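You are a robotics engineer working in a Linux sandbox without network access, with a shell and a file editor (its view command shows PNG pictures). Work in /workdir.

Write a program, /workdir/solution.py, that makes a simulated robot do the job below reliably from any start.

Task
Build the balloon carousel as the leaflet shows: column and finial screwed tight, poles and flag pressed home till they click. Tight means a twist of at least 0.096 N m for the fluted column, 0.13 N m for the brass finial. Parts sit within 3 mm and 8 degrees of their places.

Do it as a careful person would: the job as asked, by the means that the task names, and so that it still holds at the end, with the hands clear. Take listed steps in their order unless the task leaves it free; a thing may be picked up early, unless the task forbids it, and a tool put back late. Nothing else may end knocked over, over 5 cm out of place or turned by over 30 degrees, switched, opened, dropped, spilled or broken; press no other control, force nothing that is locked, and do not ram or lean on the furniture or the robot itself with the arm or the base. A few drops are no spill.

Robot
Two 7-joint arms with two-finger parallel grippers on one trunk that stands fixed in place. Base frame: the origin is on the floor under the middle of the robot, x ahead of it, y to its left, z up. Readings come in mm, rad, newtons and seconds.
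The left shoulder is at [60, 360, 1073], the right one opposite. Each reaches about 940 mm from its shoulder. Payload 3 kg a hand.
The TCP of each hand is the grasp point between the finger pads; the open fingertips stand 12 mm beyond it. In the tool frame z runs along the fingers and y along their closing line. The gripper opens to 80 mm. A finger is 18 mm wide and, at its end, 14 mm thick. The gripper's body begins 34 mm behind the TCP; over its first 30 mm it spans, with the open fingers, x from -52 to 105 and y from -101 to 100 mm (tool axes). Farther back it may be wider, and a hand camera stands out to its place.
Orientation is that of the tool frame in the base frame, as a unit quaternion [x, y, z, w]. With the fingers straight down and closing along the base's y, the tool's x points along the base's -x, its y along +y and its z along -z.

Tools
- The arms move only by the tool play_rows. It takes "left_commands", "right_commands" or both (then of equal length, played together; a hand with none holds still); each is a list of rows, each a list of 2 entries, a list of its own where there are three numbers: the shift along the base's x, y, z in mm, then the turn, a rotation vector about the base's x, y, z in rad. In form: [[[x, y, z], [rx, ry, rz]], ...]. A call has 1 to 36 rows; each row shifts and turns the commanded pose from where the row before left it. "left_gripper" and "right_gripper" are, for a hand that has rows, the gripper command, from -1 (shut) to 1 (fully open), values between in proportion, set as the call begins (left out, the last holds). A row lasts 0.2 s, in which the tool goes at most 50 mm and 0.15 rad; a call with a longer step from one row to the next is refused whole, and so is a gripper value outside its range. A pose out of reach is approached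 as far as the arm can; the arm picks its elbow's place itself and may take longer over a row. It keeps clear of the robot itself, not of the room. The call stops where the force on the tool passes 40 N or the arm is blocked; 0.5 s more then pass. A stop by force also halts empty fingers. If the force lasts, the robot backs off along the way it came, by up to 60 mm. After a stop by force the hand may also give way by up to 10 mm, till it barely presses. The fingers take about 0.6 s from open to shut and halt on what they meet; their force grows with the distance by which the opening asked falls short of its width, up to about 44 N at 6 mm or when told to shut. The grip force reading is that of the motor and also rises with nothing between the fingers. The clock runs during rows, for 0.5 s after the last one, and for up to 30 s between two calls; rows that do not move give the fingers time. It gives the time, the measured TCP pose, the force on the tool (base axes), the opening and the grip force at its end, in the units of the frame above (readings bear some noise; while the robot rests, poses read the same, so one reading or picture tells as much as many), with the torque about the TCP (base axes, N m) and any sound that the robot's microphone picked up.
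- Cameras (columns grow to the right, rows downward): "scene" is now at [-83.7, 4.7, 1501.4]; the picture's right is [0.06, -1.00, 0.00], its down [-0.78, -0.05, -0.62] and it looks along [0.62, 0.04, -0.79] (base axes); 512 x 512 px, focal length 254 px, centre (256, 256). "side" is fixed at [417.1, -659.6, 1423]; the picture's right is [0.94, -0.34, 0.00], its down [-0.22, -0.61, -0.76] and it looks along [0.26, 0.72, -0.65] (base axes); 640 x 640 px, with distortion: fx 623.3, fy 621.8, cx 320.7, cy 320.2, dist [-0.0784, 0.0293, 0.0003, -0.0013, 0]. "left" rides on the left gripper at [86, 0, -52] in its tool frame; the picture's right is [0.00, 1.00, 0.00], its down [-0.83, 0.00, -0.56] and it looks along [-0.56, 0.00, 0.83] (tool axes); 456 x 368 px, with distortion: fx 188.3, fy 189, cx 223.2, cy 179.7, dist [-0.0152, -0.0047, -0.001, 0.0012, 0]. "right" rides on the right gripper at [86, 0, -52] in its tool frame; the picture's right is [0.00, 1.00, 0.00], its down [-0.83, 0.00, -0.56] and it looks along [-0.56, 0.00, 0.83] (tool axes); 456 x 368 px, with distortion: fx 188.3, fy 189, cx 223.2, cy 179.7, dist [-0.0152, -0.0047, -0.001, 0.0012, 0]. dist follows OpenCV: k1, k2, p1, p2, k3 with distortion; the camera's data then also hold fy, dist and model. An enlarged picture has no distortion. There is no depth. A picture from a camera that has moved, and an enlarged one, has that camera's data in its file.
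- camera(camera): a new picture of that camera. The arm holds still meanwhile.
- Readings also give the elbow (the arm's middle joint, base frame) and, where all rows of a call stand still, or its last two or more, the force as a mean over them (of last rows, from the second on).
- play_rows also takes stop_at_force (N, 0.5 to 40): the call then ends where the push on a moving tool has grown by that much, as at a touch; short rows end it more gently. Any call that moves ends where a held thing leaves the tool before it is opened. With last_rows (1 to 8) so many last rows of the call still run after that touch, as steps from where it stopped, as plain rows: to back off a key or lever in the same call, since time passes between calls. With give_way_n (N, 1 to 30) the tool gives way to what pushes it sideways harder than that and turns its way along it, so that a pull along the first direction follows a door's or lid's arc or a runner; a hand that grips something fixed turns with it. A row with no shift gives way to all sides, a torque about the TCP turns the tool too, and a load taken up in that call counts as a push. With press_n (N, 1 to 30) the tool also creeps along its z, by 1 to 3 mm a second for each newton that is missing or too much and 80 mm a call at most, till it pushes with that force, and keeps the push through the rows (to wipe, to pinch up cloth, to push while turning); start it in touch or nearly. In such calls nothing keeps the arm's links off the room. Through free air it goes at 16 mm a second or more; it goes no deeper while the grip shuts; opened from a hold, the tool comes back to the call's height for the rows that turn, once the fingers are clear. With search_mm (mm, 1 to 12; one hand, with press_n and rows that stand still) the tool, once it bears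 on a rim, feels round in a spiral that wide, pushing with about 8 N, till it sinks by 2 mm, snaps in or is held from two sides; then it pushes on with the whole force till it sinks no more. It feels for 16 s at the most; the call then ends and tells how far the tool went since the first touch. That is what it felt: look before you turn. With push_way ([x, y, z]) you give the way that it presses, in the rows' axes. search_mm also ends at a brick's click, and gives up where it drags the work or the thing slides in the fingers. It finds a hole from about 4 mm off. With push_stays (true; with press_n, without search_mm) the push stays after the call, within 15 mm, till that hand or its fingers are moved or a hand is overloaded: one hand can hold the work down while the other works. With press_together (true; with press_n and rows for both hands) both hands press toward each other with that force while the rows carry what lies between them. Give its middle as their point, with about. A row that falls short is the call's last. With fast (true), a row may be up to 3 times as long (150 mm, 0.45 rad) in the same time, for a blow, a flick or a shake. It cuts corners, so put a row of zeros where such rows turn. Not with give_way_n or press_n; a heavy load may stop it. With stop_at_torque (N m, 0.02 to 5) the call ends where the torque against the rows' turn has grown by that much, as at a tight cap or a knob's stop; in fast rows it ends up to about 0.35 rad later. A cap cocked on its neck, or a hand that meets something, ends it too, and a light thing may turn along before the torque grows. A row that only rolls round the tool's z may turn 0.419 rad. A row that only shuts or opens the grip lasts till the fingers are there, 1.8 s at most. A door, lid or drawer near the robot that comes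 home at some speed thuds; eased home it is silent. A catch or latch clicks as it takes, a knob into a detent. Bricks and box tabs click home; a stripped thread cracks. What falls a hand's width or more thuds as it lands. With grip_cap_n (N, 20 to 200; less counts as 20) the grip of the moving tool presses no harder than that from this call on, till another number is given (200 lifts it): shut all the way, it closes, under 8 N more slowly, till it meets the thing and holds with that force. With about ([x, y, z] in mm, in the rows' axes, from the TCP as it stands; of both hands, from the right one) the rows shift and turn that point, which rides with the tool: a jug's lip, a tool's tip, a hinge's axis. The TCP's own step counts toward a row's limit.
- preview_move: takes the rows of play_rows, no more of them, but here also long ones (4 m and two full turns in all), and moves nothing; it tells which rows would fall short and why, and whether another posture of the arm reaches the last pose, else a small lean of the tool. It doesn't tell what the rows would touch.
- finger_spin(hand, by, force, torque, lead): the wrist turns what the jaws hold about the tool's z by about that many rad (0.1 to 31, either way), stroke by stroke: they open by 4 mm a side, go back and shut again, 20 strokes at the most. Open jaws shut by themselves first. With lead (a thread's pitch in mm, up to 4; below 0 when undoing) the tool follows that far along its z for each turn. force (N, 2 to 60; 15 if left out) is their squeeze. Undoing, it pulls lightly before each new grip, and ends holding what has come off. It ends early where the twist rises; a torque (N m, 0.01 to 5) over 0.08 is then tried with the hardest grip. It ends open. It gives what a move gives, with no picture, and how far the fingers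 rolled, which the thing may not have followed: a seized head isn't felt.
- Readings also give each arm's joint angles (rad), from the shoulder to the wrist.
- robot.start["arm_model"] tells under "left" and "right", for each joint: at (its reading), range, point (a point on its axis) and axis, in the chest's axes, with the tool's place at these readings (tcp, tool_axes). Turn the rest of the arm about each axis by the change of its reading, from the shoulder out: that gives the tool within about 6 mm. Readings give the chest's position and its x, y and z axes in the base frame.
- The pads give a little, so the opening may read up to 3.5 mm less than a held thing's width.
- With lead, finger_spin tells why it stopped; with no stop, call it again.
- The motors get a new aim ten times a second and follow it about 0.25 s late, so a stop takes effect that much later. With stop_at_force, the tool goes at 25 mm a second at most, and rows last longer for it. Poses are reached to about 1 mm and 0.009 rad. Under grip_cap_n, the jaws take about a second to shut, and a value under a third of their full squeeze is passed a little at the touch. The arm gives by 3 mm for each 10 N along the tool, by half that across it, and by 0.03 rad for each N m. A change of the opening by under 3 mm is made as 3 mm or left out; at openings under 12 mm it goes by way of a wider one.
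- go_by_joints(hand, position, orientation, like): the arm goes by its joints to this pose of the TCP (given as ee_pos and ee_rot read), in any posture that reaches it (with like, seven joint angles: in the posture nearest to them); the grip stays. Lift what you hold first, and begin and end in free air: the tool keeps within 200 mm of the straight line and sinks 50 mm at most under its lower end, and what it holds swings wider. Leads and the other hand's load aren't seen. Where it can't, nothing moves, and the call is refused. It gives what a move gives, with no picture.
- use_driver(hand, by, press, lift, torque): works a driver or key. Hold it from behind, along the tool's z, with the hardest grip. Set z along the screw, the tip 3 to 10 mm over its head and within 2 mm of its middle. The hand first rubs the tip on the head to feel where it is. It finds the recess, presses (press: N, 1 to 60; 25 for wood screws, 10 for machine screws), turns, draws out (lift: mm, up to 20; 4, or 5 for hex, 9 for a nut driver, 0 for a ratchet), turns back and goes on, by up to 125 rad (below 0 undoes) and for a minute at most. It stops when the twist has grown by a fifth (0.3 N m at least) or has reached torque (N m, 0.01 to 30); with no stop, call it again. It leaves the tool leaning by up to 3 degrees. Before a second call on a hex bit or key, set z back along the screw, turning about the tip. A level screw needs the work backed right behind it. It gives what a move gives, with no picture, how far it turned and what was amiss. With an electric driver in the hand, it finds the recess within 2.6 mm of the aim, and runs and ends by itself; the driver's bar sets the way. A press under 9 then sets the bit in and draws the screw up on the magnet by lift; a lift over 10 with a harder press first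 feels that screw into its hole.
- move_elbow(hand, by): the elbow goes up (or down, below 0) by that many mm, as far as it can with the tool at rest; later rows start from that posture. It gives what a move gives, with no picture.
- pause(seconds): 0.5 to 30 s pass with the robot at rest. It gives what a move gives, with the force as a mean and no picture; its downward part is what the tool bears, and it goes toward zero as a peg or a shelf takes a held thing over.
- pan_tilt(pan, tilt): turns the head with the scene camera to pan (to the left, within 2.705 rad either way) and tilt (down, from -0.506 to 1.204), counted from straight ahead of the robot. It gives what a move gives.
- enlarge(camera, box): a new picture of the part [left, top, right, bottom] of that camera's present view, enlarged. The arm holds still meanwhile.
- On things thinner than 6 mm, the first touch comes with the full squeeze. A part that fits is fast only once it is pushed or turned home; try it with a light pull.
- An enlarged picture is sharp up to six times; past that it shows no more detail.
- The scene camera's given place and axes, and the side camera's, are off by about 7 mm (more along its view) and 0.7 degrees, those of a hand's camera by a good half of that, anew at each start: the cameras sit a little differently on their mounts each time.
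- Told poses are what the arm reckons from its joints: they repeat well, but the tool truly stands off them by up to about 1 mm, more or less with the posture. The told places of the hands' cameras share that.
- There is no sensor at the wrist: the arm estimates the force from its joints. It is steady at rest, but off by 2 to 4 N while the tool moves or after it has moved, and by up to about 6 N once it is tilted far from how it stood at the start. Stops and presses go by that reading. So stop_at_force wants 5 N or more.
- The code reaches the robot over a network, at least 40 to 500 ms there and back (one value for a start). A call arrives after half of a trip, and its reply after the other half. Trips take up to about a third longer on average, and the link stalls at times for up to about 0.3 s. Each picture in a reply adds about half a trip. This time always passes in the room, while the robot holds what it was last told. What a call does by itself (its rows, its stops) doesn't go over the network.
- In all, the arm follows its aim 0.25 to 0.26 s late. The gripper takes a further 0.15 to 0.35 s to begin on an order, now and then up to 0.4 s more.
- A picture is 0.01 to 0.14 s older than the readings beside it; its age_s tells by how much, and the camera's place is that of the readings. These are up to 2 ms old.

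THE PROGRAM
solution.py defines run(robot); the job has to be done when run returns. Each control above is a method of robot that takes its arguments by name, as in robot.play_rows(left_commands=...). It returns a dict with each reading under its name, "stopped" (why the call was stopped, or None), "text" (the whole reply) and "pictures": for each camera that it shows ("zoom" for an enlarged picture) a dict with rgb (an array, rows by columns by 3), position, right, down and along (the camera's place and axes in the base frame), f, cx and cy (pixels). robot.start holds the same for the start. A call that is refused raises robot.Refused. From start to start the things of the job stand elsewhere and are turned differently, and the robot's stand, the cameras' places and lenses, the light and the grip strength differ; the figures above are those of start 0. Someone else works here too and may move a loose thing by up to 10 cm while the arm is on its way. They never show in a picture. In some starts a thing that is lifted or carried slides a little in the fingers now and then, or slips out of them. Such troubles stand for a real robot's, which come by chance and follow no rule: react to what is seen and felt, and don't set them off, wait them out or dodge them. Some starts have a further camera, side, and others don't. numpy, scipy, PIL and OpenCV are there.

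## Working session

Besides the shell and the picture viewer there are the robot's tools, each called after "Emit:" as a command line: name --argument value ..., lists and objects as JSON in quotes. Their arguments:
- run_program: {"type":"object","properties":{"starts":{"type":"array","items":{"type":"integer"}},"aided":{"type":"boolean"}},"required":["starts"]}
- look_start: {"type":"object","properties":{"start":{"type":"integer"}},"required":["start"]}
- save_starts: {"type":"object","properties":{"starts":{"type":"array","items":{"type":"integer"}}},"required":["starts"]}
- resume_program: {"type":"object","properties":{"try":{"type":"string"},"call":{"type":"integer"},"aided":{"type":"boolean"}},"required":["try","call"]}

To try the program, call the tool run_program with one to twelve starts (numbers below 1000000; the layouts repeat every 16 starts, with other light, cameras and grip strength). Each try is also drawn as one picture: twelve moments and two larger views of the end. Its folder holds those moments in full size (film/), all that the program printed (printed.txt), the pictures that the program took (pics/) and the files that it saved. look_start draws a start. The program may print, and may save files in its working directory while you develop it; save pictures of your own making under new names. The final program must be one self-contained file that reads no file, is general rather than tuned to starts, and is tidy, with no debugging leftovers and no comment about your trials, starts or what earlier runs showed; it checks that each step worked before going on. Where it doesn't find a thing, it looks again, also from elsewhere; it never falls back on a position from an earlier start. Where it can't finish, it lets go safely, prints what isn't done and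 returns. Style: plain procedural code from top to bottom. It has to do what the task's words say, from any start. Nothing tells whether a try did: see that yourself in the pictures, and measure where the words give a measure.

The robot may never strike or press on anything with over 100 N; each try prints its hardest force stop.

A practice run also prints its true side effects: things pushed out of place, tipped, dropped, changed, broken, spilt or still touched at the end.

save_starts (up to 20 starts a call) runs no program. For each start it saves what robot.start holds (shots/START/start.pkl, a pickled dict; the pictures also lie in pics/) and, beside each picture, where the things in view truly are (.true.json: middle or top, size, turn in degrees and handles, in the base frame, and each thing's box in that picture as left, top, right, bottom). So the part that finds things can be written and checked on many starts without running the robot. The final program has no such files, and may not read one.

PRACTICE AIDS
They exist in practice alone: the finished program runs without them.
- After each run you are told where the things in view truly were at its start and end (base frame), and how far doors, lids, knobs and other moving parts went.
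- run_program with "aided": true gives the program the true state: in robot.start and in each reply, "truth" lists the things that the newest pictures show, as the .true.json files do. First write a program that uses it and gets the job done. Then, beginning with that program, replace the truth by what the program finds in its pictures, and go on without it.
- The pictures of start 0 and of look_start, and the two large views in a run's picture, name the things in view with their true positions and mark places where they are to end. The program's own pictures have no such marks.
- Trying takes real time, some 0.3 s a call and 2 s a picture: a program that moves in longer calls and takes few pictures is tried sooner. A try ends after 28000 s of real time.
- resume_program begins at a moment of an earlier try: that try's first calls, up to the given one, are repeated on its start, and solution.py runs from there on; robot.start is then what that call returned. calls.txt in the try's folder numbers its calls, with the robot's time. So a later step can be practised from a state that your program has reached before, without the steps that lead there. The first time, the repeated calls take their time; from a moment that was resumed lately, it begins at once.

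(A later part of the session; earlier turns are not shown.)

```bash
cd /workdir; wc -l src/*.py; ls dev; cat src/a_head.py src/b_parts.py
```

```text
   102 src/a_head.py
   132 src/b_parts.py
   311 src/c_vision.py
   339 src/d_find.py
   319 src/e_arms.py
   169 src/f_look.py
   360 src/g_take.py
   264 src/h_build.py
   192 src/i_finish.py
  2188 total
build.py
cal1.py
calls.py
data.py
ed.py
fake.py
kin0.py
lg.sh
lib0.py
lint.py
mont.py
shape_init.py
t_boards.py
t_bundle.py
t_cal.py
t_close.py
t_crop.py
t_find.py
t_head.py
t_map.py
t_mc.py
t_over.py
t_plan.py
t_room.py
t_shape.py
t_shapefit.py
t_survey.py
vt.py
x_cal.py
x_close.py
x_probe.py
x_push.py
x_resume.py
x_trace.py
"""Build the balloon carousel with two arms.

Lengths are in mm and angles in rad. A pose is a pair (place, axes), the axes
being the columns of a rotation matrix. A part's own frame has its origin at
its foot and its z along its axis.
"""
import re

import cv2
import numpy as np
from scipy import ndimage
from scipy.optimize import least_squares
from scipy.spatial import cKDTree
from scipy.spatial.distance import cdist
from scipy.spatial.transform import Rotation
from scipy.stats import siegelslopes

HANDS = ("left", "right")
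UP = np.array([0.0, 0.0, 1.0])
LEVEL = np.eye(3)
FINGERS_DOWN = np.diag([-1.0, 1.0, -1.0])
CAMERA_AT = np.array([86.3, 0.0, -52.0])
CAMERA_LEAN = 0.5972
CAMERA_AXES = Rotation.from_euler("zy", [np.pi / 2, -CAMERA_LEAN]).as_matrix()

state = {}  # the latest readings, and all that is known about the cameras and the room
arms = {}  # the joints of each arm
things = {}  # the poses of the parts by name, but for one that is in a hand
seats = {}  # the poses of the parts that are on the carousel, in the base's frame
load = {}  # the part that is in a hand: its name, the hand, its pose in the tool frame and how it was taken


class Setback(Exception):
    """A step did not go as it should have."""


# ---------------------------------------------------------------- geometry

def turn(vector):
    """Rotation matrices of rotation vectors."""
    vector = np.asarray(vector, float)
    return Rotation.from_rotvec(vector.reshape(-1, 3)).as_matrix().reshape(vector.shape[:-1] + (3, 3))


def turn_vector(axes):
    """Rotation vectors of rotation matrices."""
    return Rotation.from_matrix(axes.reshape(-1, 3, 3)).as_rotvec().reshape(axes.shape[:-2] + (3,))


def about(axis, angle):
    """Rotation matrices about x, y or z (0, 1, 2)."""
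    return turn(np.multiply.outer(angle, LEVEL[axis]))


def unit(vector):
    return vector / np.maximum(np.linalg.norm(vector, axis=-1, keepdims=True), 1e-9)


def place_points(pose, points):
    """Points given in a pose's frame, in the outer frame; the pose may be many poses."""
    return points @ np.swapaxes(pose[1], -1, -2) + pose[0][..., None, :]


def compose(outer, inner):
    return outer[0] + (outer[1] @ inner[0][..., None])[..., 0], outer[1] @ inner[1]


def invert(pose):
    back = np.swapaxes(pose[1], -1, -2)
    return -(back @ pose[0][..., None])[..., 0], back


def raised(pose, height):
    return pose[0] + height * UP, pose[1]


def heading(axes):
    """The direction of a frame's x, seen from above."""
    return np.arctan2(axes[..., 1, 0], axes[..., 0, 0])


def tilt(axes):
    """The angle between a frame's z and the vertical."""
    return np.arccos(np.clip(axes[..., 2, 2], -1, 1))


def wrap(angle, period=2 * np.pi):
    return (angle + period / 2) % period - period / 2


def ring(radius, height, count, centre=(0, 0)):
    angle = (np.arange(count) + 0.5) * 2 * np.pi / count
    return np.stack([centre[0] + radius * np.cos(angle), centre[1] + radius * np.sin(angle),
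                     np.full(count, float(height))], 1)


def on_axis(low, high, count):
    return np.outer(np.linspace(low, high, count), UP)


def grid(*ranges):
    return np.stack(np.meshgrid(*ranges, indexing="ij"), -1).reshape(-1, len(ranges)).astype(float)


# ---------------------------------------------------------------- the parts

BASE_TOP = 42.0
SOCKETS = np.array([[46.0, 0, 0], [0, 46.0, 0], [-46.0, 0, 0], [0, -46.0, 0]])
PENNANT = np.array([[1.2, 0, 23.0], [20.0, 0, 29.0], [1.2, 0, 35.0]])
BULB = np.concatenate([ring(9, 27, 6), ring(11, 35, 8), ring(7, 42, 6), ring(5, 34, 5)])

# profile: the outline as (radius, height, whether that corner shows as a line)
# circles: lines on flat faces as (x, y, height, radius, the way the face looks)
# marks:   (colour, points that show it, the share of them that should)
# key:     the middle and the radius of the patch that shows the first mark's colour
SHAPES = {
    "base": dict(
        profile=[(0, 0, 0), (55, 0, 0), (55, 3.5, 0), (67.8, 3.5, 0), (67.8, 8, 0), (62, 8, 0), (62, 30, 0),
                 (66.4, 30, 0), (66.5, 42, 1), (4, 42, 0), (4, 52.8, 0), (2.8, 54, 0), (0, 54, 0)],
        circles=[(x, y, 42.4, r, 1) for x, y, _ in SOCKETS for r in (7.5, 3.2)],
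        marks=[("mahogany", np.concatenate([ring(26, 42, 12), ring(59, 42, 16)]), 0.6),
               ("brass", np.concatenate([ring(5.4, 42.4, 4, at) for at in SOCKETS]), 0.5)],
        key=((0, 0, 42), 55)),
    "column": dict(
        profile=[(0, 0, 0), (11.7, 0, 0), (11.8, 3.3, 0), (12.3, 3.3, 1), (12.3, 5.6, 1), (11.8, 5.6, 0),
                 (11.8, 96.4, 0), (12.3, 96.4, 1), (12.3, 98.6, 1), (11.8, 98.6, 0), (11.7, 101.2, 0), (2.7, 101.2, 1),
                 (2.7, 138, 0), (2, 139, 0), (0, 139, 0)],
        circles=[],
        marks=[("brass", on_axis(108, 136, 8), 0.7), ("cream", on_axis(12, 75, 10), 0.7)],
        key=((0, 0, 120), 4)),
    "pole": dict(
        profile=[(0, 0, 0), (1.8, 0, 0), (2.9, 1.7, 0), (2.9, 11, 0), (6.1, 11, 0), (6.3, 28, 0), (5.3, 29.3, 0),
                 (2.9, 29.3, 0), (2.9, 119, 0), (1.3, 122, 0), (0, 122, 0)],
        circles=[],
        marks=[("brass", np.concatenate([ring(4, 16, 4), ring(4, 26, 4)]), 0.7), ("brass", on_axis(36, 75, 8), 0.7),
               ("brass", on_axis(80, 119, 8), 0.7)],
        key=((0, 0, 21), 6)),
    "balloon": dict(
        profile=[(0, 0, 0), (6.1, 0, 0), (7.7, 8, 1), (5.5, 8, 0), (5.6, 12.9, 1), (13.5, 26.8, 0), (15.2, 33.5, 0),
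                 (14.6, 40.6, 0), (11.4, 46.5, 0), (3.4, 50, 0), (0, 50, 0)],
        circles=[(0, 0, 50, 3.4, 1), (0, 0, 0, 4.2, -1)],
        marks=[("own", BULB, 0.25), ("cream", BULB, 0.25), ("tinted", ring(4, 4, 6), 0.5)],
        key=((0, 0, 35), 12)),
    "canopy": dict(
        profile=[(0, 0, 0), (59.8, 0, 0), (59.7, 11.8, 1), (38, 12, 1), (11.7, 25, 1), (11.9, 37, 1), (11, 38, 0),
                 (0, 38, 0)],
        circles=[(x, y, 12.1, r, 1) for x, y, _ in SOCKETS for r in (7, 3.75)] + [(0, 0, 38, 3.55, 1)],
        marks=[("red", ring(56, 12, 24), 0.7), ("cream", ring(30, 16, 23), 0.25),
               ("brass", np.concatenate([ring(5.5, 12, 4, at) for at in SOCKETS]), 0.4)],
        key=((0, 0, 12), 55)),
    "finial": dict(
        profile=[(0, 0, 0), (9.2, 0, 0), (12.1, 3, 0), (12.4, 12.5, 0), (11.4, 15.5, 0), (8.8, 19, 0), (6.2, 21, 0),
                 (2, 21, 0), (2, 27.7, 0), (1.4, 29, 0), (0, 29, 0)],
        circles=[(0, 0, 0, 3.6, -1)],
        marks=[("brass", np.concatenate([ring(9, 5, 6), ring(9, 13, 6), on_axis(8, 26, 4)]), 0.75)],
        key=((0, 0, 10), 10)),
    "flag": dict(
        profile=[(0, 0, 0), (6.4, 0, 1), (6.95, 10, 1), (2.8, 14.4, 0), (1.2, 14.6, 0), (1.1, 36, 0), (0, 36, 0)],
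        circles=[(0, 0, 0, 3.3, -1)],
        marks=[("teal", np.array([[3, 0, 25], [3, 0, 33], [6, 0, 29], [10, 0, 29], [15, 0, 29.0]]), 0.4),
               ("cream", np.concatenate([ring(5, 2, 5), ring(5, 9, 5)]), 0.5), ("tinted", on_axis(17, 33, 6), 0.3)],
        key=((7.5, 0, 29), 4)),
}
# what shows how a round part is turned about its axis: a colour, points that have it, and the way that they face
TELLTALES = dict(canopy=("brass", np.concatenate([ring(5.4, 12, 8, at) for at in SOCKETS]), 2),
                 flag=("teal", np.array([(x, 0, 29 + z * (20 - x) / 4) for x in range(3, 19, 2) for z in (-1, 0, 1)]), 1))
LYING = dict(column=1.57, pole=1.6, balloon=1.35, finial=1.57, flag=1.68)  # a part's tilt when it has fallen over
COLOURS = ("red", "blue", "yellow", "green")
POLES = tuple(f"pole {number}" for number in (1, 2, 3, 4))
BALLOONS = tuple(f"balloon {colour}" for colour in COLOURS)
SEARCH_ORDER = ("canopy", *BALLOONS, "column", *POLES, "finial", "flag")


def kind_of(name):
    return name.split()[0]


def length_of(kind):
    return SHAPES[kind]["profile"][-1][1]


def radius_of(kind):
    return max(corner[0] for corner in SHAPES[kind]["profile"])


def key_of(kind):
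    return np.array(SHAPES[kind]["key"][0], float)


def marks_of(name):
    return [(colour.replace("own", name.split()[-1]), *rest) for colour, *rest in SHAPES[kind_of(name)]["marks"]]


def radius_at(kind, level):
    """A part's radius at levels along its axis; below zero beyond its ends."""
    radius, height, _ = np.array(SHAPES[kind]["profile"][1:-1], float).T
    return np.interp(level, height + 1e-6 * np.arange(len(height)), radius, left=-9, right=-9)


def lowest(kind, pose):
    """The height of a part's lowest point."""
    radius, height, _ = np.array(SHAPES[kind]["profile"], float).T
    lean = tilt(pose[1])[..., None]
    return pose[0][..., 2] + (height * np.cos(lean) - radius * np.sin(lean)).min(-1)


def make_balls(kind):
    """A part as balls (x, y, z, radius) in its own frame."""
    if kind in ("base", "canopy"):
        levels = {"base": [(64, 4), (61, 20), (61, 38), (52, 38), (42, 38), (30, 38), (16, 38), (0.1, 50)],
                  "canopy": [(56, 4), (56, 8), (47, 8), (37, 9), (27, 13), (17, 18), (8, 27), (8, 34)]}[kind]
        centres = np.concatenate([ring(r, z, max(1, int(2 * np.pi * r / 7))) for r, z in levels])
        return np.column_stack([centres, np.full(len(centres), 4.0)])
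    chain = {"column": [(z, 12) for z in range(12, 91, 6)] + [(z, 3) for z in range(103, 137, 3)],
             "pole": [(z, 3) for z in range(3, 120, 4)] + [(z, 6.5) for z in (17, 21, 25)],
             "balloon": [(7, 7), (15, 7), (24, 10.5), (34.5, 15.5)],
             "finial": [(10, 11), (27, 2)],
             "flag": [(7, 7)] + [(z, 1.5) for z in range(16, 36, 3)]}[kind]
    balls = [(0, 0, z, r) for z, r in chain]
    if kind in ("column", "finial"):
        for height in {"column": (3, 99), "finial": (5, 11)}[kind]:
            balls += [(*centre, 3) for centre in ring(9.2, height, 10)]
    if kind == "flag":
        balls += [(*centre, 2) for centre in ring(4.4, 2, 8)]
        balls += [(x, 0, z, 1.5) for x, z in ((5, 26), (5, 32), (9, 27), (9, 31), (13, 29), (18, 29))]
    return np.array(balls, float)


BALLS = {kind: make_balls(kind) for kind in SHAPES}


def balls_at(kind, pose):
    centres = place_points(pose, BALLS[kind][:, :3])
    return np.concatenate([centres, np.broadcast_to(BALLS[kind][:, 3:], centres.shape[:-1] + (1,))], -1)
```

```bash
cd /workdir; cat src/e_arms.py
```

```text
# ---------------------------------------------------------------- the arms

ELBOW_IN = np.array([-0.2, 0.2, 1, 0, 0, 0, 0])  # a change of the joints that swings an arm away from the wall


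def other(hand):
    return HANDS[1 - HANDS.index(hand)]


def sense_of(hand):
    """1 for the right arm, and -1 for the left, which is its mirror image."""
    return np.sign(arms[hand]["axis"][0, 2])


def toward_shoulder(hand, places):
    return unit((arms[hand]["point"][0] - places) * [1, 1, 0])


def read_arms(start):
    chest = (np.array(start["chest position"]), np.array(start["chest axes"]).T)
    for hand in HANDS:
        model = {key: np.array(value, float) for key, value in start["arm_model"][hand].items()}
        arms[hand] = dict(at=model["at"], range=model["range"], point=place_points(chest, model["point"]),
                          axis=unit(model["axis"] @ chest[1].T),
                          tool=compose(chest, (model["tcp"], turn(turn_vector(model["tool_axes"].T)))))


def arm_chain(hand, joints):
    """For many sets of joint angles: the tool's poses, and a point on each joint's axis and that axis."""
    arm = arms[hand]
    link, points, axes = (np.zeros((len(joints), 3)), np.tile(LEVEL, (len(joints), 1, 1))), [], []
    for point, axis, angle in zip(arm["point"], arm["axis"], (joints - arm["at"]).T):
        points.append(link[0] + link[1] @ point)
        axes.append(link[1] @ axis)
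        turned = link[1] @ turn(np.outer(angle, axis))
        link = (points[-1] - turned @ point, turned)
    return compose(link, arm["tool"]), np.stack(points, 1), np.stack(axes, 1)


def solve_joints(hand, poses, joints):
    """Joint angles that reach the poses, sought from the given ones with the elbow's swivel kept; and which do."""
    low, high = arms[hand]["range"].T + [[0.08], [-0.08]]
    low[3], low[6], high[6] = 0.6, low[6] + 0.14, high[6] - 0.14
    joints, active = joints.copy(), np.arange(len(joints))
    for _ in range(25):
        tool, points, axes = arm_chain(hand, joints[active])
        miss = np.concatenate([(poses[0][active] - tool[0]) / 300,
                               turn_vector(poses[1][active] @ tool[1].transpose(0, 2, 1))], 1)
        slopes = np.concatenate([np.cross(axes, tool[0][:, None] - points) / 300, axes], 2)
        slopes[:, 2] = 0
        step = (slopes @ np.linalg.solve(slopes.transpose(0, 2, 1) @ slopes + 1e-3 * np.eye(6), miss[..., None]))[..., 0]
        joints[active] += step / np.maximum(1, np.abs(step[:, :6]).max(1, keepdims=True) / 0.4)
        joints[:, :6] = np.clip(joints[:, :6], low[:6], high[:6])
        active = active[np.abs(miss).max(1) > 1e-3]
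        if not len(active):
            break
    middle = (low[6] + high[6]) / 2
    joints[:, 6] = wrap(joints[:, 6] - middle) + middle
    reached = (joints[:, 6] > low[6]) & (joints[:, 6] < high[6])
    reached[active] = False
    return joints, reached


def arm_balls(hand, joints):
    """An arm from its shoulder to its flange as balls, for many postures."""
    tool, points, axes = arm_chain(hand, joints)
    shoulder, upper, elbow, wrist = (points[:, joint] for joint in (0, 2, 3, 5))
    hinge, side, fingers = axes[:, 3], axes[:, 5] * sense_of(hand), tool[1][:, :, 2]
    back = axes[:, 4] * np.sign((axes[:, 4] * (elbow - wrist)).sum(1, keepdims=True))
    balls = [(shoulder + 0.7 * (upper - shoulder), 65), (elbow + 52 * hinge, 65), (elbow - 52 * hinge, 65),
             (wrist + 330 * back, 62), (wrist + 260 * back, 60), (wrist + 180 * back + 45 * side, 50),
             (wrist + 95 * back + 75 * side, 48), (wrist + 80 * side, 56), (wrist - 5 * side, 54),
             (tool[0] - 245 * fingers, 50), (tool[0] - 200 * fingers, 50), (tool[0] - 140 * fingers, 52)]
    return np.stack([np.column_stack([centre, np.full(len(centre), radius)]) for centre, radius in balls], 1)


def obstacles(hand, near, reach, skip):
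    """The parts, the leaflets, the boards' rims and the other arm as balls, as far as they are near some places."""
    balls = [balls_at(kind_of(name), pose) for name, pose in things.items() if name not in skip]
    balls += [state["sheet"], state["rims"]]
    if other(hand) not in skip:
        gripper = np.array([[0, -65, -65], [0, 0, -65], [0, 65, -65], [85, 0, -65], [0, 0, -15]])
        balls.append(np.column_stack([place_points(tool_pose(other(hand)), gripper), np.full(len(gripper), 68)]))
        balls.append(arm_balls(other(hand), joints_of(other(hand))[None])[0] + [0, 0, 0, 15])
    balls = np.concatenate(balls)
    return balls[cKDTree(near.reshape(-1, 3)).query(balls[:, :3])[0] < reach + balls[:, 3]]


def ball_gap(balls, others):
    """For each set of balls, the least gap to other balls and to the wall."""
    gap = state["wall"] - (balls[..., 1] + balls[..., 3]).max(1)
    for ball in balls.transpose(1, 0, 2) if len(others) else ():
        gap = np.minimum(gap, (cdist(ball[:, :3], others[:, :3]) - others[:, 3]).min(1) - ball[:, 3])
    return gap


def hand_gap(hand, tool, opening, skip=()):
    """For many poses of the tool, the least gap between the hand and anything else."""
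    boxes = hand_boxes(opening)
    corners = place_points(tool, np.concatenate([grid(*zip(low, high)) for low, high in boxes]))
    over = corners[..., 2] - state["table"] - on_map(state["heights"], corners)
    gap = np.minimum(2 * over.min(1), state["wall"] - corners[..., 1].max(1))
    balls = obstacles(hand, tool[0], 185, skip).astype(np.float32)
    if len(balls):
        local = ((balls[:, :3] - tool[0][:, None]) @ tool[1]).astype(np.float32)
        for low, high in boxes.astype(np.float32):
            outside = local - np.clip(local, low, high)
            gap = np.minimum(gap, (np.sqrt(np.einsum("nmi,nmi->nm", outside, outside)) - balls[:, 3]).min(1))
    return gap


def arm_gap(hand, joints, skip=()):
    """For many postures, the least gap between the arm and anything else, less a margin."""
    balls = arm_balls(hand, joints)
    over = (balls[..., 2] - balls[..., 3]).min(1) - state["table"] - 30
    return np.minimum(ball_gap(balls, obstacles(hand, balls[..., :3], 110, skip)), over) - 6


def load_gap(hand, tool):
    """For many poses of the tool, the least gap between the part that it holds and anything else."""
    balls = balls_at(kind_of(load["name"]), compose(tool, load["pose"]))
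    over = balls[..., 2] - balls[..., 3] - state["table"] - on_map(state["heights"], balls[..., :3])
    return np.minimum(ball_gap(balls, obstacles(hand, balls[..., :3], 50, [])), over.min(1))


def rank_postures(hand, tool, opening, skip=(), least=2.0):
    """For many poses of the tool, the best posture of the arm and its cost, which is infinite where there is none."""
    gap = hand_gap(hand, tool, opening, skip)
    shoulder = arms[hand]["point"][0]
    free = np.flatnonzero((gap > least) & (np.linalg.norm(tool[0] - shoulder, axis=1) < 1000))
    best, costs = np.zeros((len(gap), 7)), np.full(len(gap), np.inf)
    for swivel in (0.0, -0.5, 0.5, -1.0) if len(free) else ():
        seeds = np.tile([0, 0.5, swivel, 1.7, 0, 1.0, 0], (len(free), 1))
        bearing = np.arctan2(*(tool[0][free] - shoulder)[:, 1::-1].T)
        seeds[:, 0] = bearing * sense_of(hand) - 0.7 * swivel
        joints, reached = solve_joints(hand, (tool[0][free], tool[1][free]), seeds)
        room = np.minimum(arm_gap(hand, joints, skip), 40)
        slack = np.abs(joints[..., None] - arms[hand]["range"]).min((1, 2))
        cost = (0.3 * abs(swivel) + 5 / np.maximum(room, 0.1) + 5 / np.minimum(gap[free], 25)
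                + 3 * np.maximum(0.5 - slack, 0) + 3 * np.maximum(0.9 - joints[:, 3], 0)
                + 5 * np.maximum(0.4 - joints[:, 5], 0) + 0.3 * np.maximum(np.abs(joints[:, 4]) - 1, 0)
                + np.abs(joints - joints_of(hand)) @ [0, 0, 0.2, 0, 0, 0, 0.04])
        better = reached & (room > 0) & (cost < costs[free])
        best[free[better]], costs[free[better]] = joints[better], cost[better]
    return best, costs


def rank_descents(hand, tool, hover, opening, skip):
    """For many poses of the tool, the posture from which to come straight down on each, and its cost."""
    joints, costs = rank_postures(hand, tool, opening, skip)
    good = np.flatnonzero(np.isfinite(costs))
    if len(good):
        low, hover = (tool[0][good], tool[1][good]), np.broadcast_to(hover, costs.shape)[good, None]
        above, clear = solve_joints(hand, raised(low, hover), joints[good])
        clear &= (arm_gap(hand, above, skip) > 0) & (np.abs(above - joints[good]).max(1) < 0.8)
        for share in np.arange(1, 7) / 6:
            clear &= hand_gap(hand, raised(low, share * hover), opening, skip) > 2
        joints[good], costs[good[~clear]] = above, np.inf
    return joints, costs


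def cheapest(costs, count):
    return [choice for choice in np.argsort(costs)[:count] if np.isfinite(costs[choice])]


def between(start, end):
    """Postures on the straight way between two, at short steps."""
    return np.linspace(start, end, 2 + int(np.abs((end - start) * [1, 1, 1, 1, 0.5, 0.5, 0.3]).max() / 0.012))


def route(hand, goal):
    """Postures that lead up, across and down again to a goal without touching anything; None if there are none."""
    def gaps(joints):
        tool = arm_chain(hand, joints)[0]
        gap = hand_gap(hand, tool, opening_of(hand))
        return np.minimum(gap, load_gap(hand, tool)) if holds(hand) else gap

    def clear(path, margin):
        return all(arm_gap(hand, part).min() > min(margin / 2 + 2, arm_room) and gaps(part).min() > margin
                   for part in (path[::5], path))

    arm_room = arm_gap(hand, np.array([joints_of(hand), goal])).min() - 1
    lifts = np.array([0, 20, 45, 75, 110, 150, 200, 260])
    ladders = []
    for end in (joints_of(hand), goal):
        ends = np.tile(end, (len(lifts), 1))
        place, axes = arm_chain(hand, ends)[0]
        inward = toward_shoulder(hand, place) * np.maximum(lifts - 110, 0)[:, None] * 0.5
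        rungs = solve_joints(hand, (place + np.outer(lifts, UP) + inward, axes), ends)[0]
        rungs[:, 6] = end[6] + wrap(rungs[:, 6] - end[6])
        gap = gaps(rungs)
        usable = np.logical_and.accumulate((gap > min(gap[0] - 3, 5)) & (arm_gap(hand, rungs) > min(arm_room, 3)))
        ladders.append([(lift, rung) for lift, rung, good in zip(lifts, rungs, usable) if good])
    ways = sorted(((up + down + 500 * bend, start, end, bend) for up, start in ladders[0] for down, end in ladders[1]
                   for bend in (0, 0.3, 0.6, 1.0)), key=lambda way: way[0])
    for margin in (18, 8, 3):
        for _, start, end, bend in ways:
            way = [start, (start + end) / 2 + bend * ELBOW_IN, end] if bend else [start, end]
            path = np.concatenate([between(*leg) for leg in zip(way, way[1:])])[::2]
            place = arm_chain(hand, path)[0][0]
            high = np.linalg.norm((place[0] - place[-1])[:2]) < 70 or place[:, 2].min() > state["table"] + 185
            if (high or holds(hand) or margin < 8) and clear(path, margin):
                return [joints_of(hand), *way, goal]
    return None


# ---------------------------------------------------------------- moving

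STILL = [[0.0, 0.0, 0.0], [0.0, 0.0, 0.0]]


def listen(reply):
    """Note whether the last thing heard was a part clicking home or coming loose again."""
    for sound in re.findall("snap|click|pop", " ".join(re.findall("heard:.*", reply.get("text", "")))):
        state["clicked"] = sound != "pop"
    return reply


def note(reply):
    state["reading"] = listen(reply)
    return reply


def tool_pose(hand):
    reading = state["reading"]
    return np.array(reading[f"{hand}_ee_pos"]), Rotation.from_quat(reading[f"{hand}_ee_rot"]).as_matrix()


def joints_of(hand):
    return np.array(state["reading"][f"{hand}_joint angles"])


def opening_of(hand):
    return state["reading"][f"{hand}_opening"]


def holds(hand):
    return load.get("hand") == hand


def play(robot, hand, rows, **options):
    return note(robot.play_rows(**{f"{hand}_commands": np.asarray(rows, float).tolist()}, **options))


def grip(robot, hand, opening, **options):
    """Drive the jaws to an opening, and tell the one that they come to."""
    play(robot, hand, [STILL], **{f"{hand}_gripper": float(np.clip(opening / 40 - 1, -1, 1))}, **options)
    return opening_of(hand)


def shift(robot, hand, way, swing=(0, 0, 0), step=20, **options):
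    """Shift and turn the tool along a straight line."""
    count = int(np.clip(np.ceil(max(np.linalg.norm(way) / step, np.linalg.norm(swing) / 0.12)), 1, 36))
    return play(robot, hand, [[np.divide(way, count), np.divide(swing, count)]] * count, **options)


def move(robot, hand, pose, **options):
    place, axes = tool_pose(hand)
    return shift(robot, hand, pose[0] - place, turn_vector(pose[1] @ axes.T), **options)


def go_by_joints(robot, hand, joints):
    place, axes = arm_chain(hand, joints[None])[0]
    return note(robot.go_by_joints(hand=hand, position=place[0].tolist(),
                                   orientation=Rotation.from_matrix(axes[0]).as_quat().tolist(),
                                   like=np.clip(joints, *arms[hand]["range"].T).tolist()))


def sweep(robot, hand, start, end):
    """Follow the straight way between two postures gently, by rows."""
    place, axes = arm_chain(hand, between(start, end))[0]
    steps = np.maximum(np.linalg.norm(np.diff(place, axis=0), axis=1) / 30,
                       np.linalg.norm(turn_vector(axes[1:] @ axes[:-1].transpose(0, 2, 1)), axis=1) / 0.1)
    gone = np.r_[0, np.cumsum(steps)]
    picks = np.minimum(np.searchsorted(gone, np.linspace(0, gone[-1], 2 + int(gone[-1]))[1:]), len(gone) - 1)
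    now = tool_pose(hand)
    place, axes = np.concatenate([[now[0]], place[picks]]), np.concatenate([[now[1]], axes[picks]])
    return play(robot, hand, np.stack([np.diff(place, axis=0), turn_vector(axes[1:] @ axes[:-1].transpose(0, 2, 1))], 1))


def travel(robot, hand, goal):
    """Take an arm to a posture, up and down by rows and across by its joints; tells whether there was a way."""
    way = route(hand, goal) or []
    for leg, (start, end) in enumerate(zip(way, way[1:])):
        size = (np.abs(end - start) * [1, 1, 1, 1, 0.6, 0.6, 0.3]).max()
        gentle = leg in (0, len(way) - 2) or size < 0.06
        stops = np.linspace(start, end, 2 + int(size))
        for first, last in zip(stops, stops[1:]) if size > 0.002 else ():
            try:
                reply = sweep(robot, hand, first, last) if gentle else go_by_joints(robot, hand, last)
            except robot.Refused:
                return False
            if reply["stopped"]:
                raise Setback(reply["stopped"])
    return bool(way)


def reach_one(robot, hand, tool, extra=0.0):
    """Bring a hand to the handiest of many poses; tells whether it can reach one."""
    joints, costs = rank_postures(hand, tool, opening_of(hand), least=8)
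    return any(travel(robot, hand, joints[choice]) for choice in cheapest(costs + extra, 8))


def park(robot, hand):
    """Take an arm back from the table, out of the other one's way."""
    places = grid([400, 460, 520, 580], [160, 210, 260, 320, 380], [1160])
    extra = (places[:, 0] - 1.5 * places[:, 1]) / 150
    places[:, 1] *= np.sign(arms[hand]["point"][0, 1])
    extra += 9 * (places[:, 1] > state["wall"] - 215)
    if tool_pose(hand)[0][2] < 1150:
        reach_one(robot, hand, (places, np.tile(FINGERS_DOWN, (len(places), 1, 1))), extra)


def take_turn(robot, hand):
    """Give a hand the room to itself, and reckon heights as its arm does."""
    park(robot, other(hand))
    state["table"] = state["levels"].get(hand, state["table"])
```

```bash
cd /workdir; cat src/h_build.py
```

```text
# ---------------------------------------------------------------- putting the parts on

# a part's seat over the base's foot; and over that seat, the height at which it meets its place and one that it
# only gets under when it has gone in
FITS = dict(column=(42, 12, 8), pole=(31, 11, 7), balloon=(60, 93, 85), canopy=(134, 47, 3), finial=(172, 9, 7.8),
            flag=(193, 8, 6))
QUARTERS = dict(red=0, yellow=1, green=2, blue=3)  # counter-clockwise, seen from above
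PENNANT_QUARTERS = 1.5
LOW_PARTS = (*BALLOONS, "canopy", "finial", "flag")
NUDGES = ((0, 0), (0, 0), (1.7, 0), (-1.7, 0), (0, 1.5), (0, -1.5), (3.2, 0), (-3.2, 0))  # along and across the view


def out_of_reach(names, place, finished):
    """Which of some parts the hands would not get at if the base, or the finished carousel, stood at a place."""
    known, axes, blocked = dict(things), things["base"][1], []
    for name in ("column", *POLES):
        things.pop(name, None)
    things["base"] = (place, axes)
    for kind in ("column", "pole", "balloon", "canopy") if finished else ():
        for number, seat in enumerate(SOCKETS if kind in ("pole", "balloon") else np.zeros((1, 3))):
            things[f"{kind} to come {number}"] = (place + axes @ seat + FITS[kind][0] * UP, axes)
    for name in names:
        if name in things and np.linalg.norm(things[name][0] - place) < 260:
            ways = grasps(name, (0,))
            if not any(np.isfinite(rank_descents(hand, ways["tool"], ways["hover"], ways["opening"], [other(hand)])[1])
                       .sum() > 1 for hand in HANDS):
                blocked.append(name)
    things.clear()
    things.update(known)
    return blocked


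def hindrance(place):
    """What it costs that the carousel, at a place, would be in the way of taking the other parts."""
    blocked = out_of_reach(LOW_PARTS, place, True)
    return 1.5 * len(blocked) + 10 * len(out_of_reach(blocked, place, False))


def bring_base_near(robot):
    """Slide the base by its stud to where both hands reach it and have room, unless it stands there."""
    place, axes = things["base"]
    spots, gap, costs = free_spots(place, 200, 115, ["base"])
    shoulders = np.array([arms[hand]["point"][0, :2] for hand in HANDS])
    way = np.linalg.norm((spots - place)[:, :2], axis=1)
    costs += np.maximum(cdist(spots[:, :2], shoulders).max(1) - 745, 0) / 10 + way / 100 + 1.5 * (way > 5)
    side = round(len(spots) ** 0.5)
    steps = (side // 2 + np.multiply.outer(np.linspace(0, 1, 20), (spots - place)[:, :2] / 10)).transpose(2, 0, 1)
    narrowest = ndimage.map_coordinates(gap.reshape(side, side), steps, order=1, mode="nearest").min(0)
    costs[(way > 5) & ((narrowest < min(76, gap[way.argmin()] - 2)) | (gap < 76))] = np.inf
    best = min(far_apart(spots, costs, 8, 35), key=lambda pick: costs[pick] + hindrance(spots[pick]))
    goals = dict(poses=(spots[best][None], axes[None]), hover=38, costs=0)
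    if way[best] > 5 and pick_up(robot, "base", goals):
        hand, way = load["hand"], (spots[best] - things["base"][0]) * [1, 1, 0]
        shift(robot, hand, 2.5 * UP)
        shift(robot, hand, way, step=6, stop_at_force=22)
        shift(robot, hand, -2.5 * UP)
        set_base((np.r_[load_pose()[0][:2], state["table"]], things["base"][1]))
        release(robot)
        if not look_at_base(robot, hand):
            raise Setback("the base did not come along")


def quarter_of(name):
    """Which of the base's four sockets a fitted pole or balloon is at."""
    return round(np.arctan2(seats[name][0][1], seats[name][0][0]) / (np.pi / 2)) % 4


def pennant_heading():
    return heading(things["base"][1]) + (quarter_of("balloon red") + PENNANT_QUARTERS) * np.pi / 2


def seat_goals(name):
    """The poses at which a part may be let go on the carousel."""
    kind = kind_of(name)
    seat, entry, _ = FITS[kind]
    places = [np.zeros(3)]
    if kind == "pole":
        places = np.delete(SOCKETS, [quarter_of(pole) for pole in POLES if pole in seats], 0)
    elif kind == "balloon":
        places = SOCKETS
        if "balloon red" in seats:
            places = [SOCKETS[(quarter_of("balloon red") + QUARTERS[name.split()[1]]) % 4]]
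    heights = {"balloon": [28, 42, 58, 75], "flag": [2]}.get(kind, [0])
    which, yaw, height = grid(range(len(places)), YAWS[::6] if kind == "canopy" else YAWS, heights).T
    places = np.array(places)[which.astype(int)] + seat * UP
    poses = compose(things["base"], (places + np.outer(height, UP), about(2, yaw)))
    costs = height / 25
    if kind == "flag":
        costs += 0.3 * np.abs(wrap(heading(poses[1]) - pennant_heading()))
    return dict(poses=poses, hover=entry + (40 if kind == "flag" else 16) - height, costs=costs, seats=places,
                heights=height, entries=place_points(things["base"], places + entry * UP))


def look_at_base(robot, hand):
    """Measure the base, or the canopy on it, from where a hand is; tells whether it shows."""
    name, seat = top_piece()
    pose = compose((np.r_[things["base"][0][:2], state["table"]], things["base"][1]), seat)
    view, found = snap(robot, hand, pose[0] + key_of(name) + ring(60, 0, 8), 14), []
    for reach in (5, 16):
        place = compose(slide([view], name, pose, [name], LEVEL[:2], reach)[0], invert(seat))[0]
        found.append(fit_carousel([view], place, 0.6))
        if surety(found[-1]) > 0.5:
            break
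    base, sure = max(found, key=surety)
    if sure > 0.33:
        set_base(base)
    return sure > 0.33


def look_at_tip(robot, hand, name):
    """Measure the top end of a fitted part; where it doesn't show well, it is taken to stand straight on its seat."""
    kind = kind_of(name)
    tip = UP * length_of(kind)
    view = snap(robot, hand, place_points(things[name], np.array([tip, tip - 20 * UP])), 14)
    pose = slide([view], kind, things[name], [name], LEVEL[:2], 2)[0]
    pose, sure = fit([view], kind, pose, [name], [1.5, 1.5, 0.4, 0.003, 0.003, 0.01], reaches=(1.5, 1, 0.6, 0.4))
    thought, seen = (place_points(at, tip[None])[0] for at in (things[name], pose))
    return seen if sure > 0.55 and np.linalg.norm((seen - thought)[:2]) < 1.6 else thought


def look_at_seat(robot, seat):
    """Measure where the held part has to go."""
    hand, name = load["hand"], load["name"]
    things[name] = load_pose()
    try:
        if not look_at_base(robot, hand):
            raise Setback("the base is not where it was")
        place = place_points(things["base"], seat[None])[0]
        post = {"finial": "column", "flag": "finial"}.get(name)
        if kind_of(name) == "balloon":
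            post = min(POLES, key=lambda pole: np.linalg.norm(seats[pole][0] - seat))
        if post:
            place[:2] = look_at_tip(robot, hand, post)[:2]
        return place
    finally:
        del things[name]


def height_of(name):
    """How far over its seat a fitted part is."""
    return seats[name][0][2] - FITS[kind_of(name)][0]


def set_seat(name, height, axes=None):
    """Note how far over its seat a fitted part is, and how it is turned."""
    axes = seats[name][1] if axes is None else things["base"][1].T @ about(2, heading(axes))
    seats[name] = (np.r_[seats[name][0][:2], FITS[kind_of(name)][0] + max(height, 0)], axes)
    set_base(things["base"])


def gauge(robot, hand, name):
    """Measure a fitted part from where a hand is; tells whether it is seen to be in its place."""
    kind = kind_of(name)
    eye = compose(tool_pose(hand), (CAMERA_AT, CAMERA_AXES))[0]
    if unit(eye - things[name][0] - length_of(kind) * UP)[2] > 0.95 or not look_at_base(robot, hand):
        return False
    view = snap_part(robot, hand, name, things[name], 12)
    pose = slide([view], kind, things[name], [name], np.array([UP, 0.2 * view["tool"][1][:, 1]]), 7)[0]
    pose, sure = fit([view], kind, pose, [name], [0.4, 0.4, 4, 0.02, 0.02, 0.3 if kind == "flag" else 0.01], pivot=0)
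    height = pose[0][2] - things["base"][0][2] - FITS[kind][0]
    if sure > 0.33 and -2.5 < height < (2.5 if kind in ("balloon", "canopy") else FITS[kind][2]):
        set_seat(name, height, pose[1])
        return True
    return False


def inspect(robot, hand, name, from_here=True):
    """See that a part is in its place, from where the hand is or else from other sides."""
    middle = things[name][0] + length_of(kind_of(name)) / 2 * UP
    inward = things["base"][0] - things[name][0] - 10 * toward_shoulder(hand, middle)
    bearing = np.arctan2(inward[1], inward[0])
    if from_here and gauge(robot, hand, name):
        return
    for swing in (0, -1.1, 1.1):
        if aim_camera(robot, hand, middle, 210, bearing + swing, 0.85, name) and gauge(robot, hand, name):
            return
    state.update(lost_at=middle, doubted=name)
    raise Setback(f"the {name} is not seen in its place")


def press(robot, hand):
    """Push down on what the jaws hold, harder and harder, till it clicks."""
    way = unit(0.18 * toward_shoulder(hand, tool_pose(hand)[0]) - UP)  # an arm under load creeps outward
    for force in (12, 17, 22, 28):
        if not state["clicked"]:
            play(robot, hand, [STILL] * 9, press_n=force, push_way=way.tolist())


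def hold_over(robot, place, height):
    """Hold the part upright at a height over a place, with the canopy's eyelets over the poles."""
    axes = load_pose()[1]
    axes = turn(np.cross(axes[:, 2], UP)) @ axes
    if load["name"] == "canopy":
        axes = about(2, wrap(heading(things["base"][1]) - heading(axes), np.pi / 2)) @ axes
    steer(robot, load["hand"], compose((place + height * UP, axes), invert(load["pose"])), load["pose"][0])


def put_on(robot, name):
    """Bring the held part to the carousel and lower it into its place; if it meets the rim, try a little aside."""
    hand, kind = load["hand"], kind_of(name)
    _, entry, inside = FITS[kind]
    take_turn(robot, hand)
    goals = seat_goals(name)
    choice = carry(robot, goals)
    if choice is None:
        raise Setback(f"there is no way to bring the {name} to its place")
    seat, stop, hover = goals["seats"][choice], goals["heights"][choice], goals["hover"][choice]
    state["clicked"] = False
    across = tool_pose(hand)[1][:, 1] * [1, 1, 0]
    for nudge in np.array(NUDGES) @ [np.cross(UP, across), across]:
        for _ in range(3):
            look_at_load(robot)
            place, pose = look_at_seat(robot, seat), load_pose()
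            if np.linalg.norm((pose[0] - place)[:2]) < 2.5 and tilt(pose[1]) < 0.04:
                break
            hold_over(robot, place, stop + hover)
        hold_over(robot, place + nudge, entry + 4)
        lower(robot, hand, load_pose()[0][2] - place[2] - stop + 1.5 * (stop < 10), 6)
        check_load()
        if kind in ("column", "pole") and load_pose()[0][2] - place[2] < inside:
            look_at_load(robot)  # it may have been pushed up between the pads
        if load_pose()[0][2] - place[2] < inside:
            if kind == "pole":
                press(robot, hand)
            seats[name] = (seat, LEVEL)
            set_seat(name, 0 if kind == "balloon" else load_pose()[0][2] - place[2], load_pose()[1])
            load["hover"] = max(25, length_of(kind) - load["height"] + 26, entry - stop + 5)
            if kind == "flag":
                load["opening"] = 2 * PENNANT[1, 0] + 10
            return release(robot)
        lift(robot, hand, place[2] + stop + hover - load_pose()[0][2])
    raise Setback(f"the {name} does not go in")


def shift_aside(robot, name):
    """Lay a loose part where it is handier; tells whether there is a way to."""
    skews = np.arange(-3, 5) * 0.4 if kind_of(name) == "balloon" else np.arange(-2, 3) * 0.4
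    if not pick_up(robot, name, spare_goals(name, things[name]), skews):
        return False
    lift(robot, load["hand"], load["hover"])
    lay_down(robot, spare_goals(name, load["origin"]))
    return True


def clear_the_way(robot):
    """Bring out the parts that the hands would not get at behind the finished carousel."""
    for name in out_of_reach(LOW_PARTS, things["base"][0], True):
        shift_aside(robot, name)


def fetch(robot, name):
    """Take a part so that it can go on the carousel; one that lies badly for that is first laid better."""
    if name not in things:
        raise Setback(f"the {name} is not to be seen")
    for attempt in range(4):
        if attempt or tilt(things[name][1]) > 0.2:
            look_closely(robot, name)
        if pick_up(robot, name, seat_goals(name)):
            return lift(robot, load["hand"], load["hover"])
        if not shift_aside(robot, name):
            push_out(robot, name)
    raise Setback(f"there is no way to take the {name}")
```

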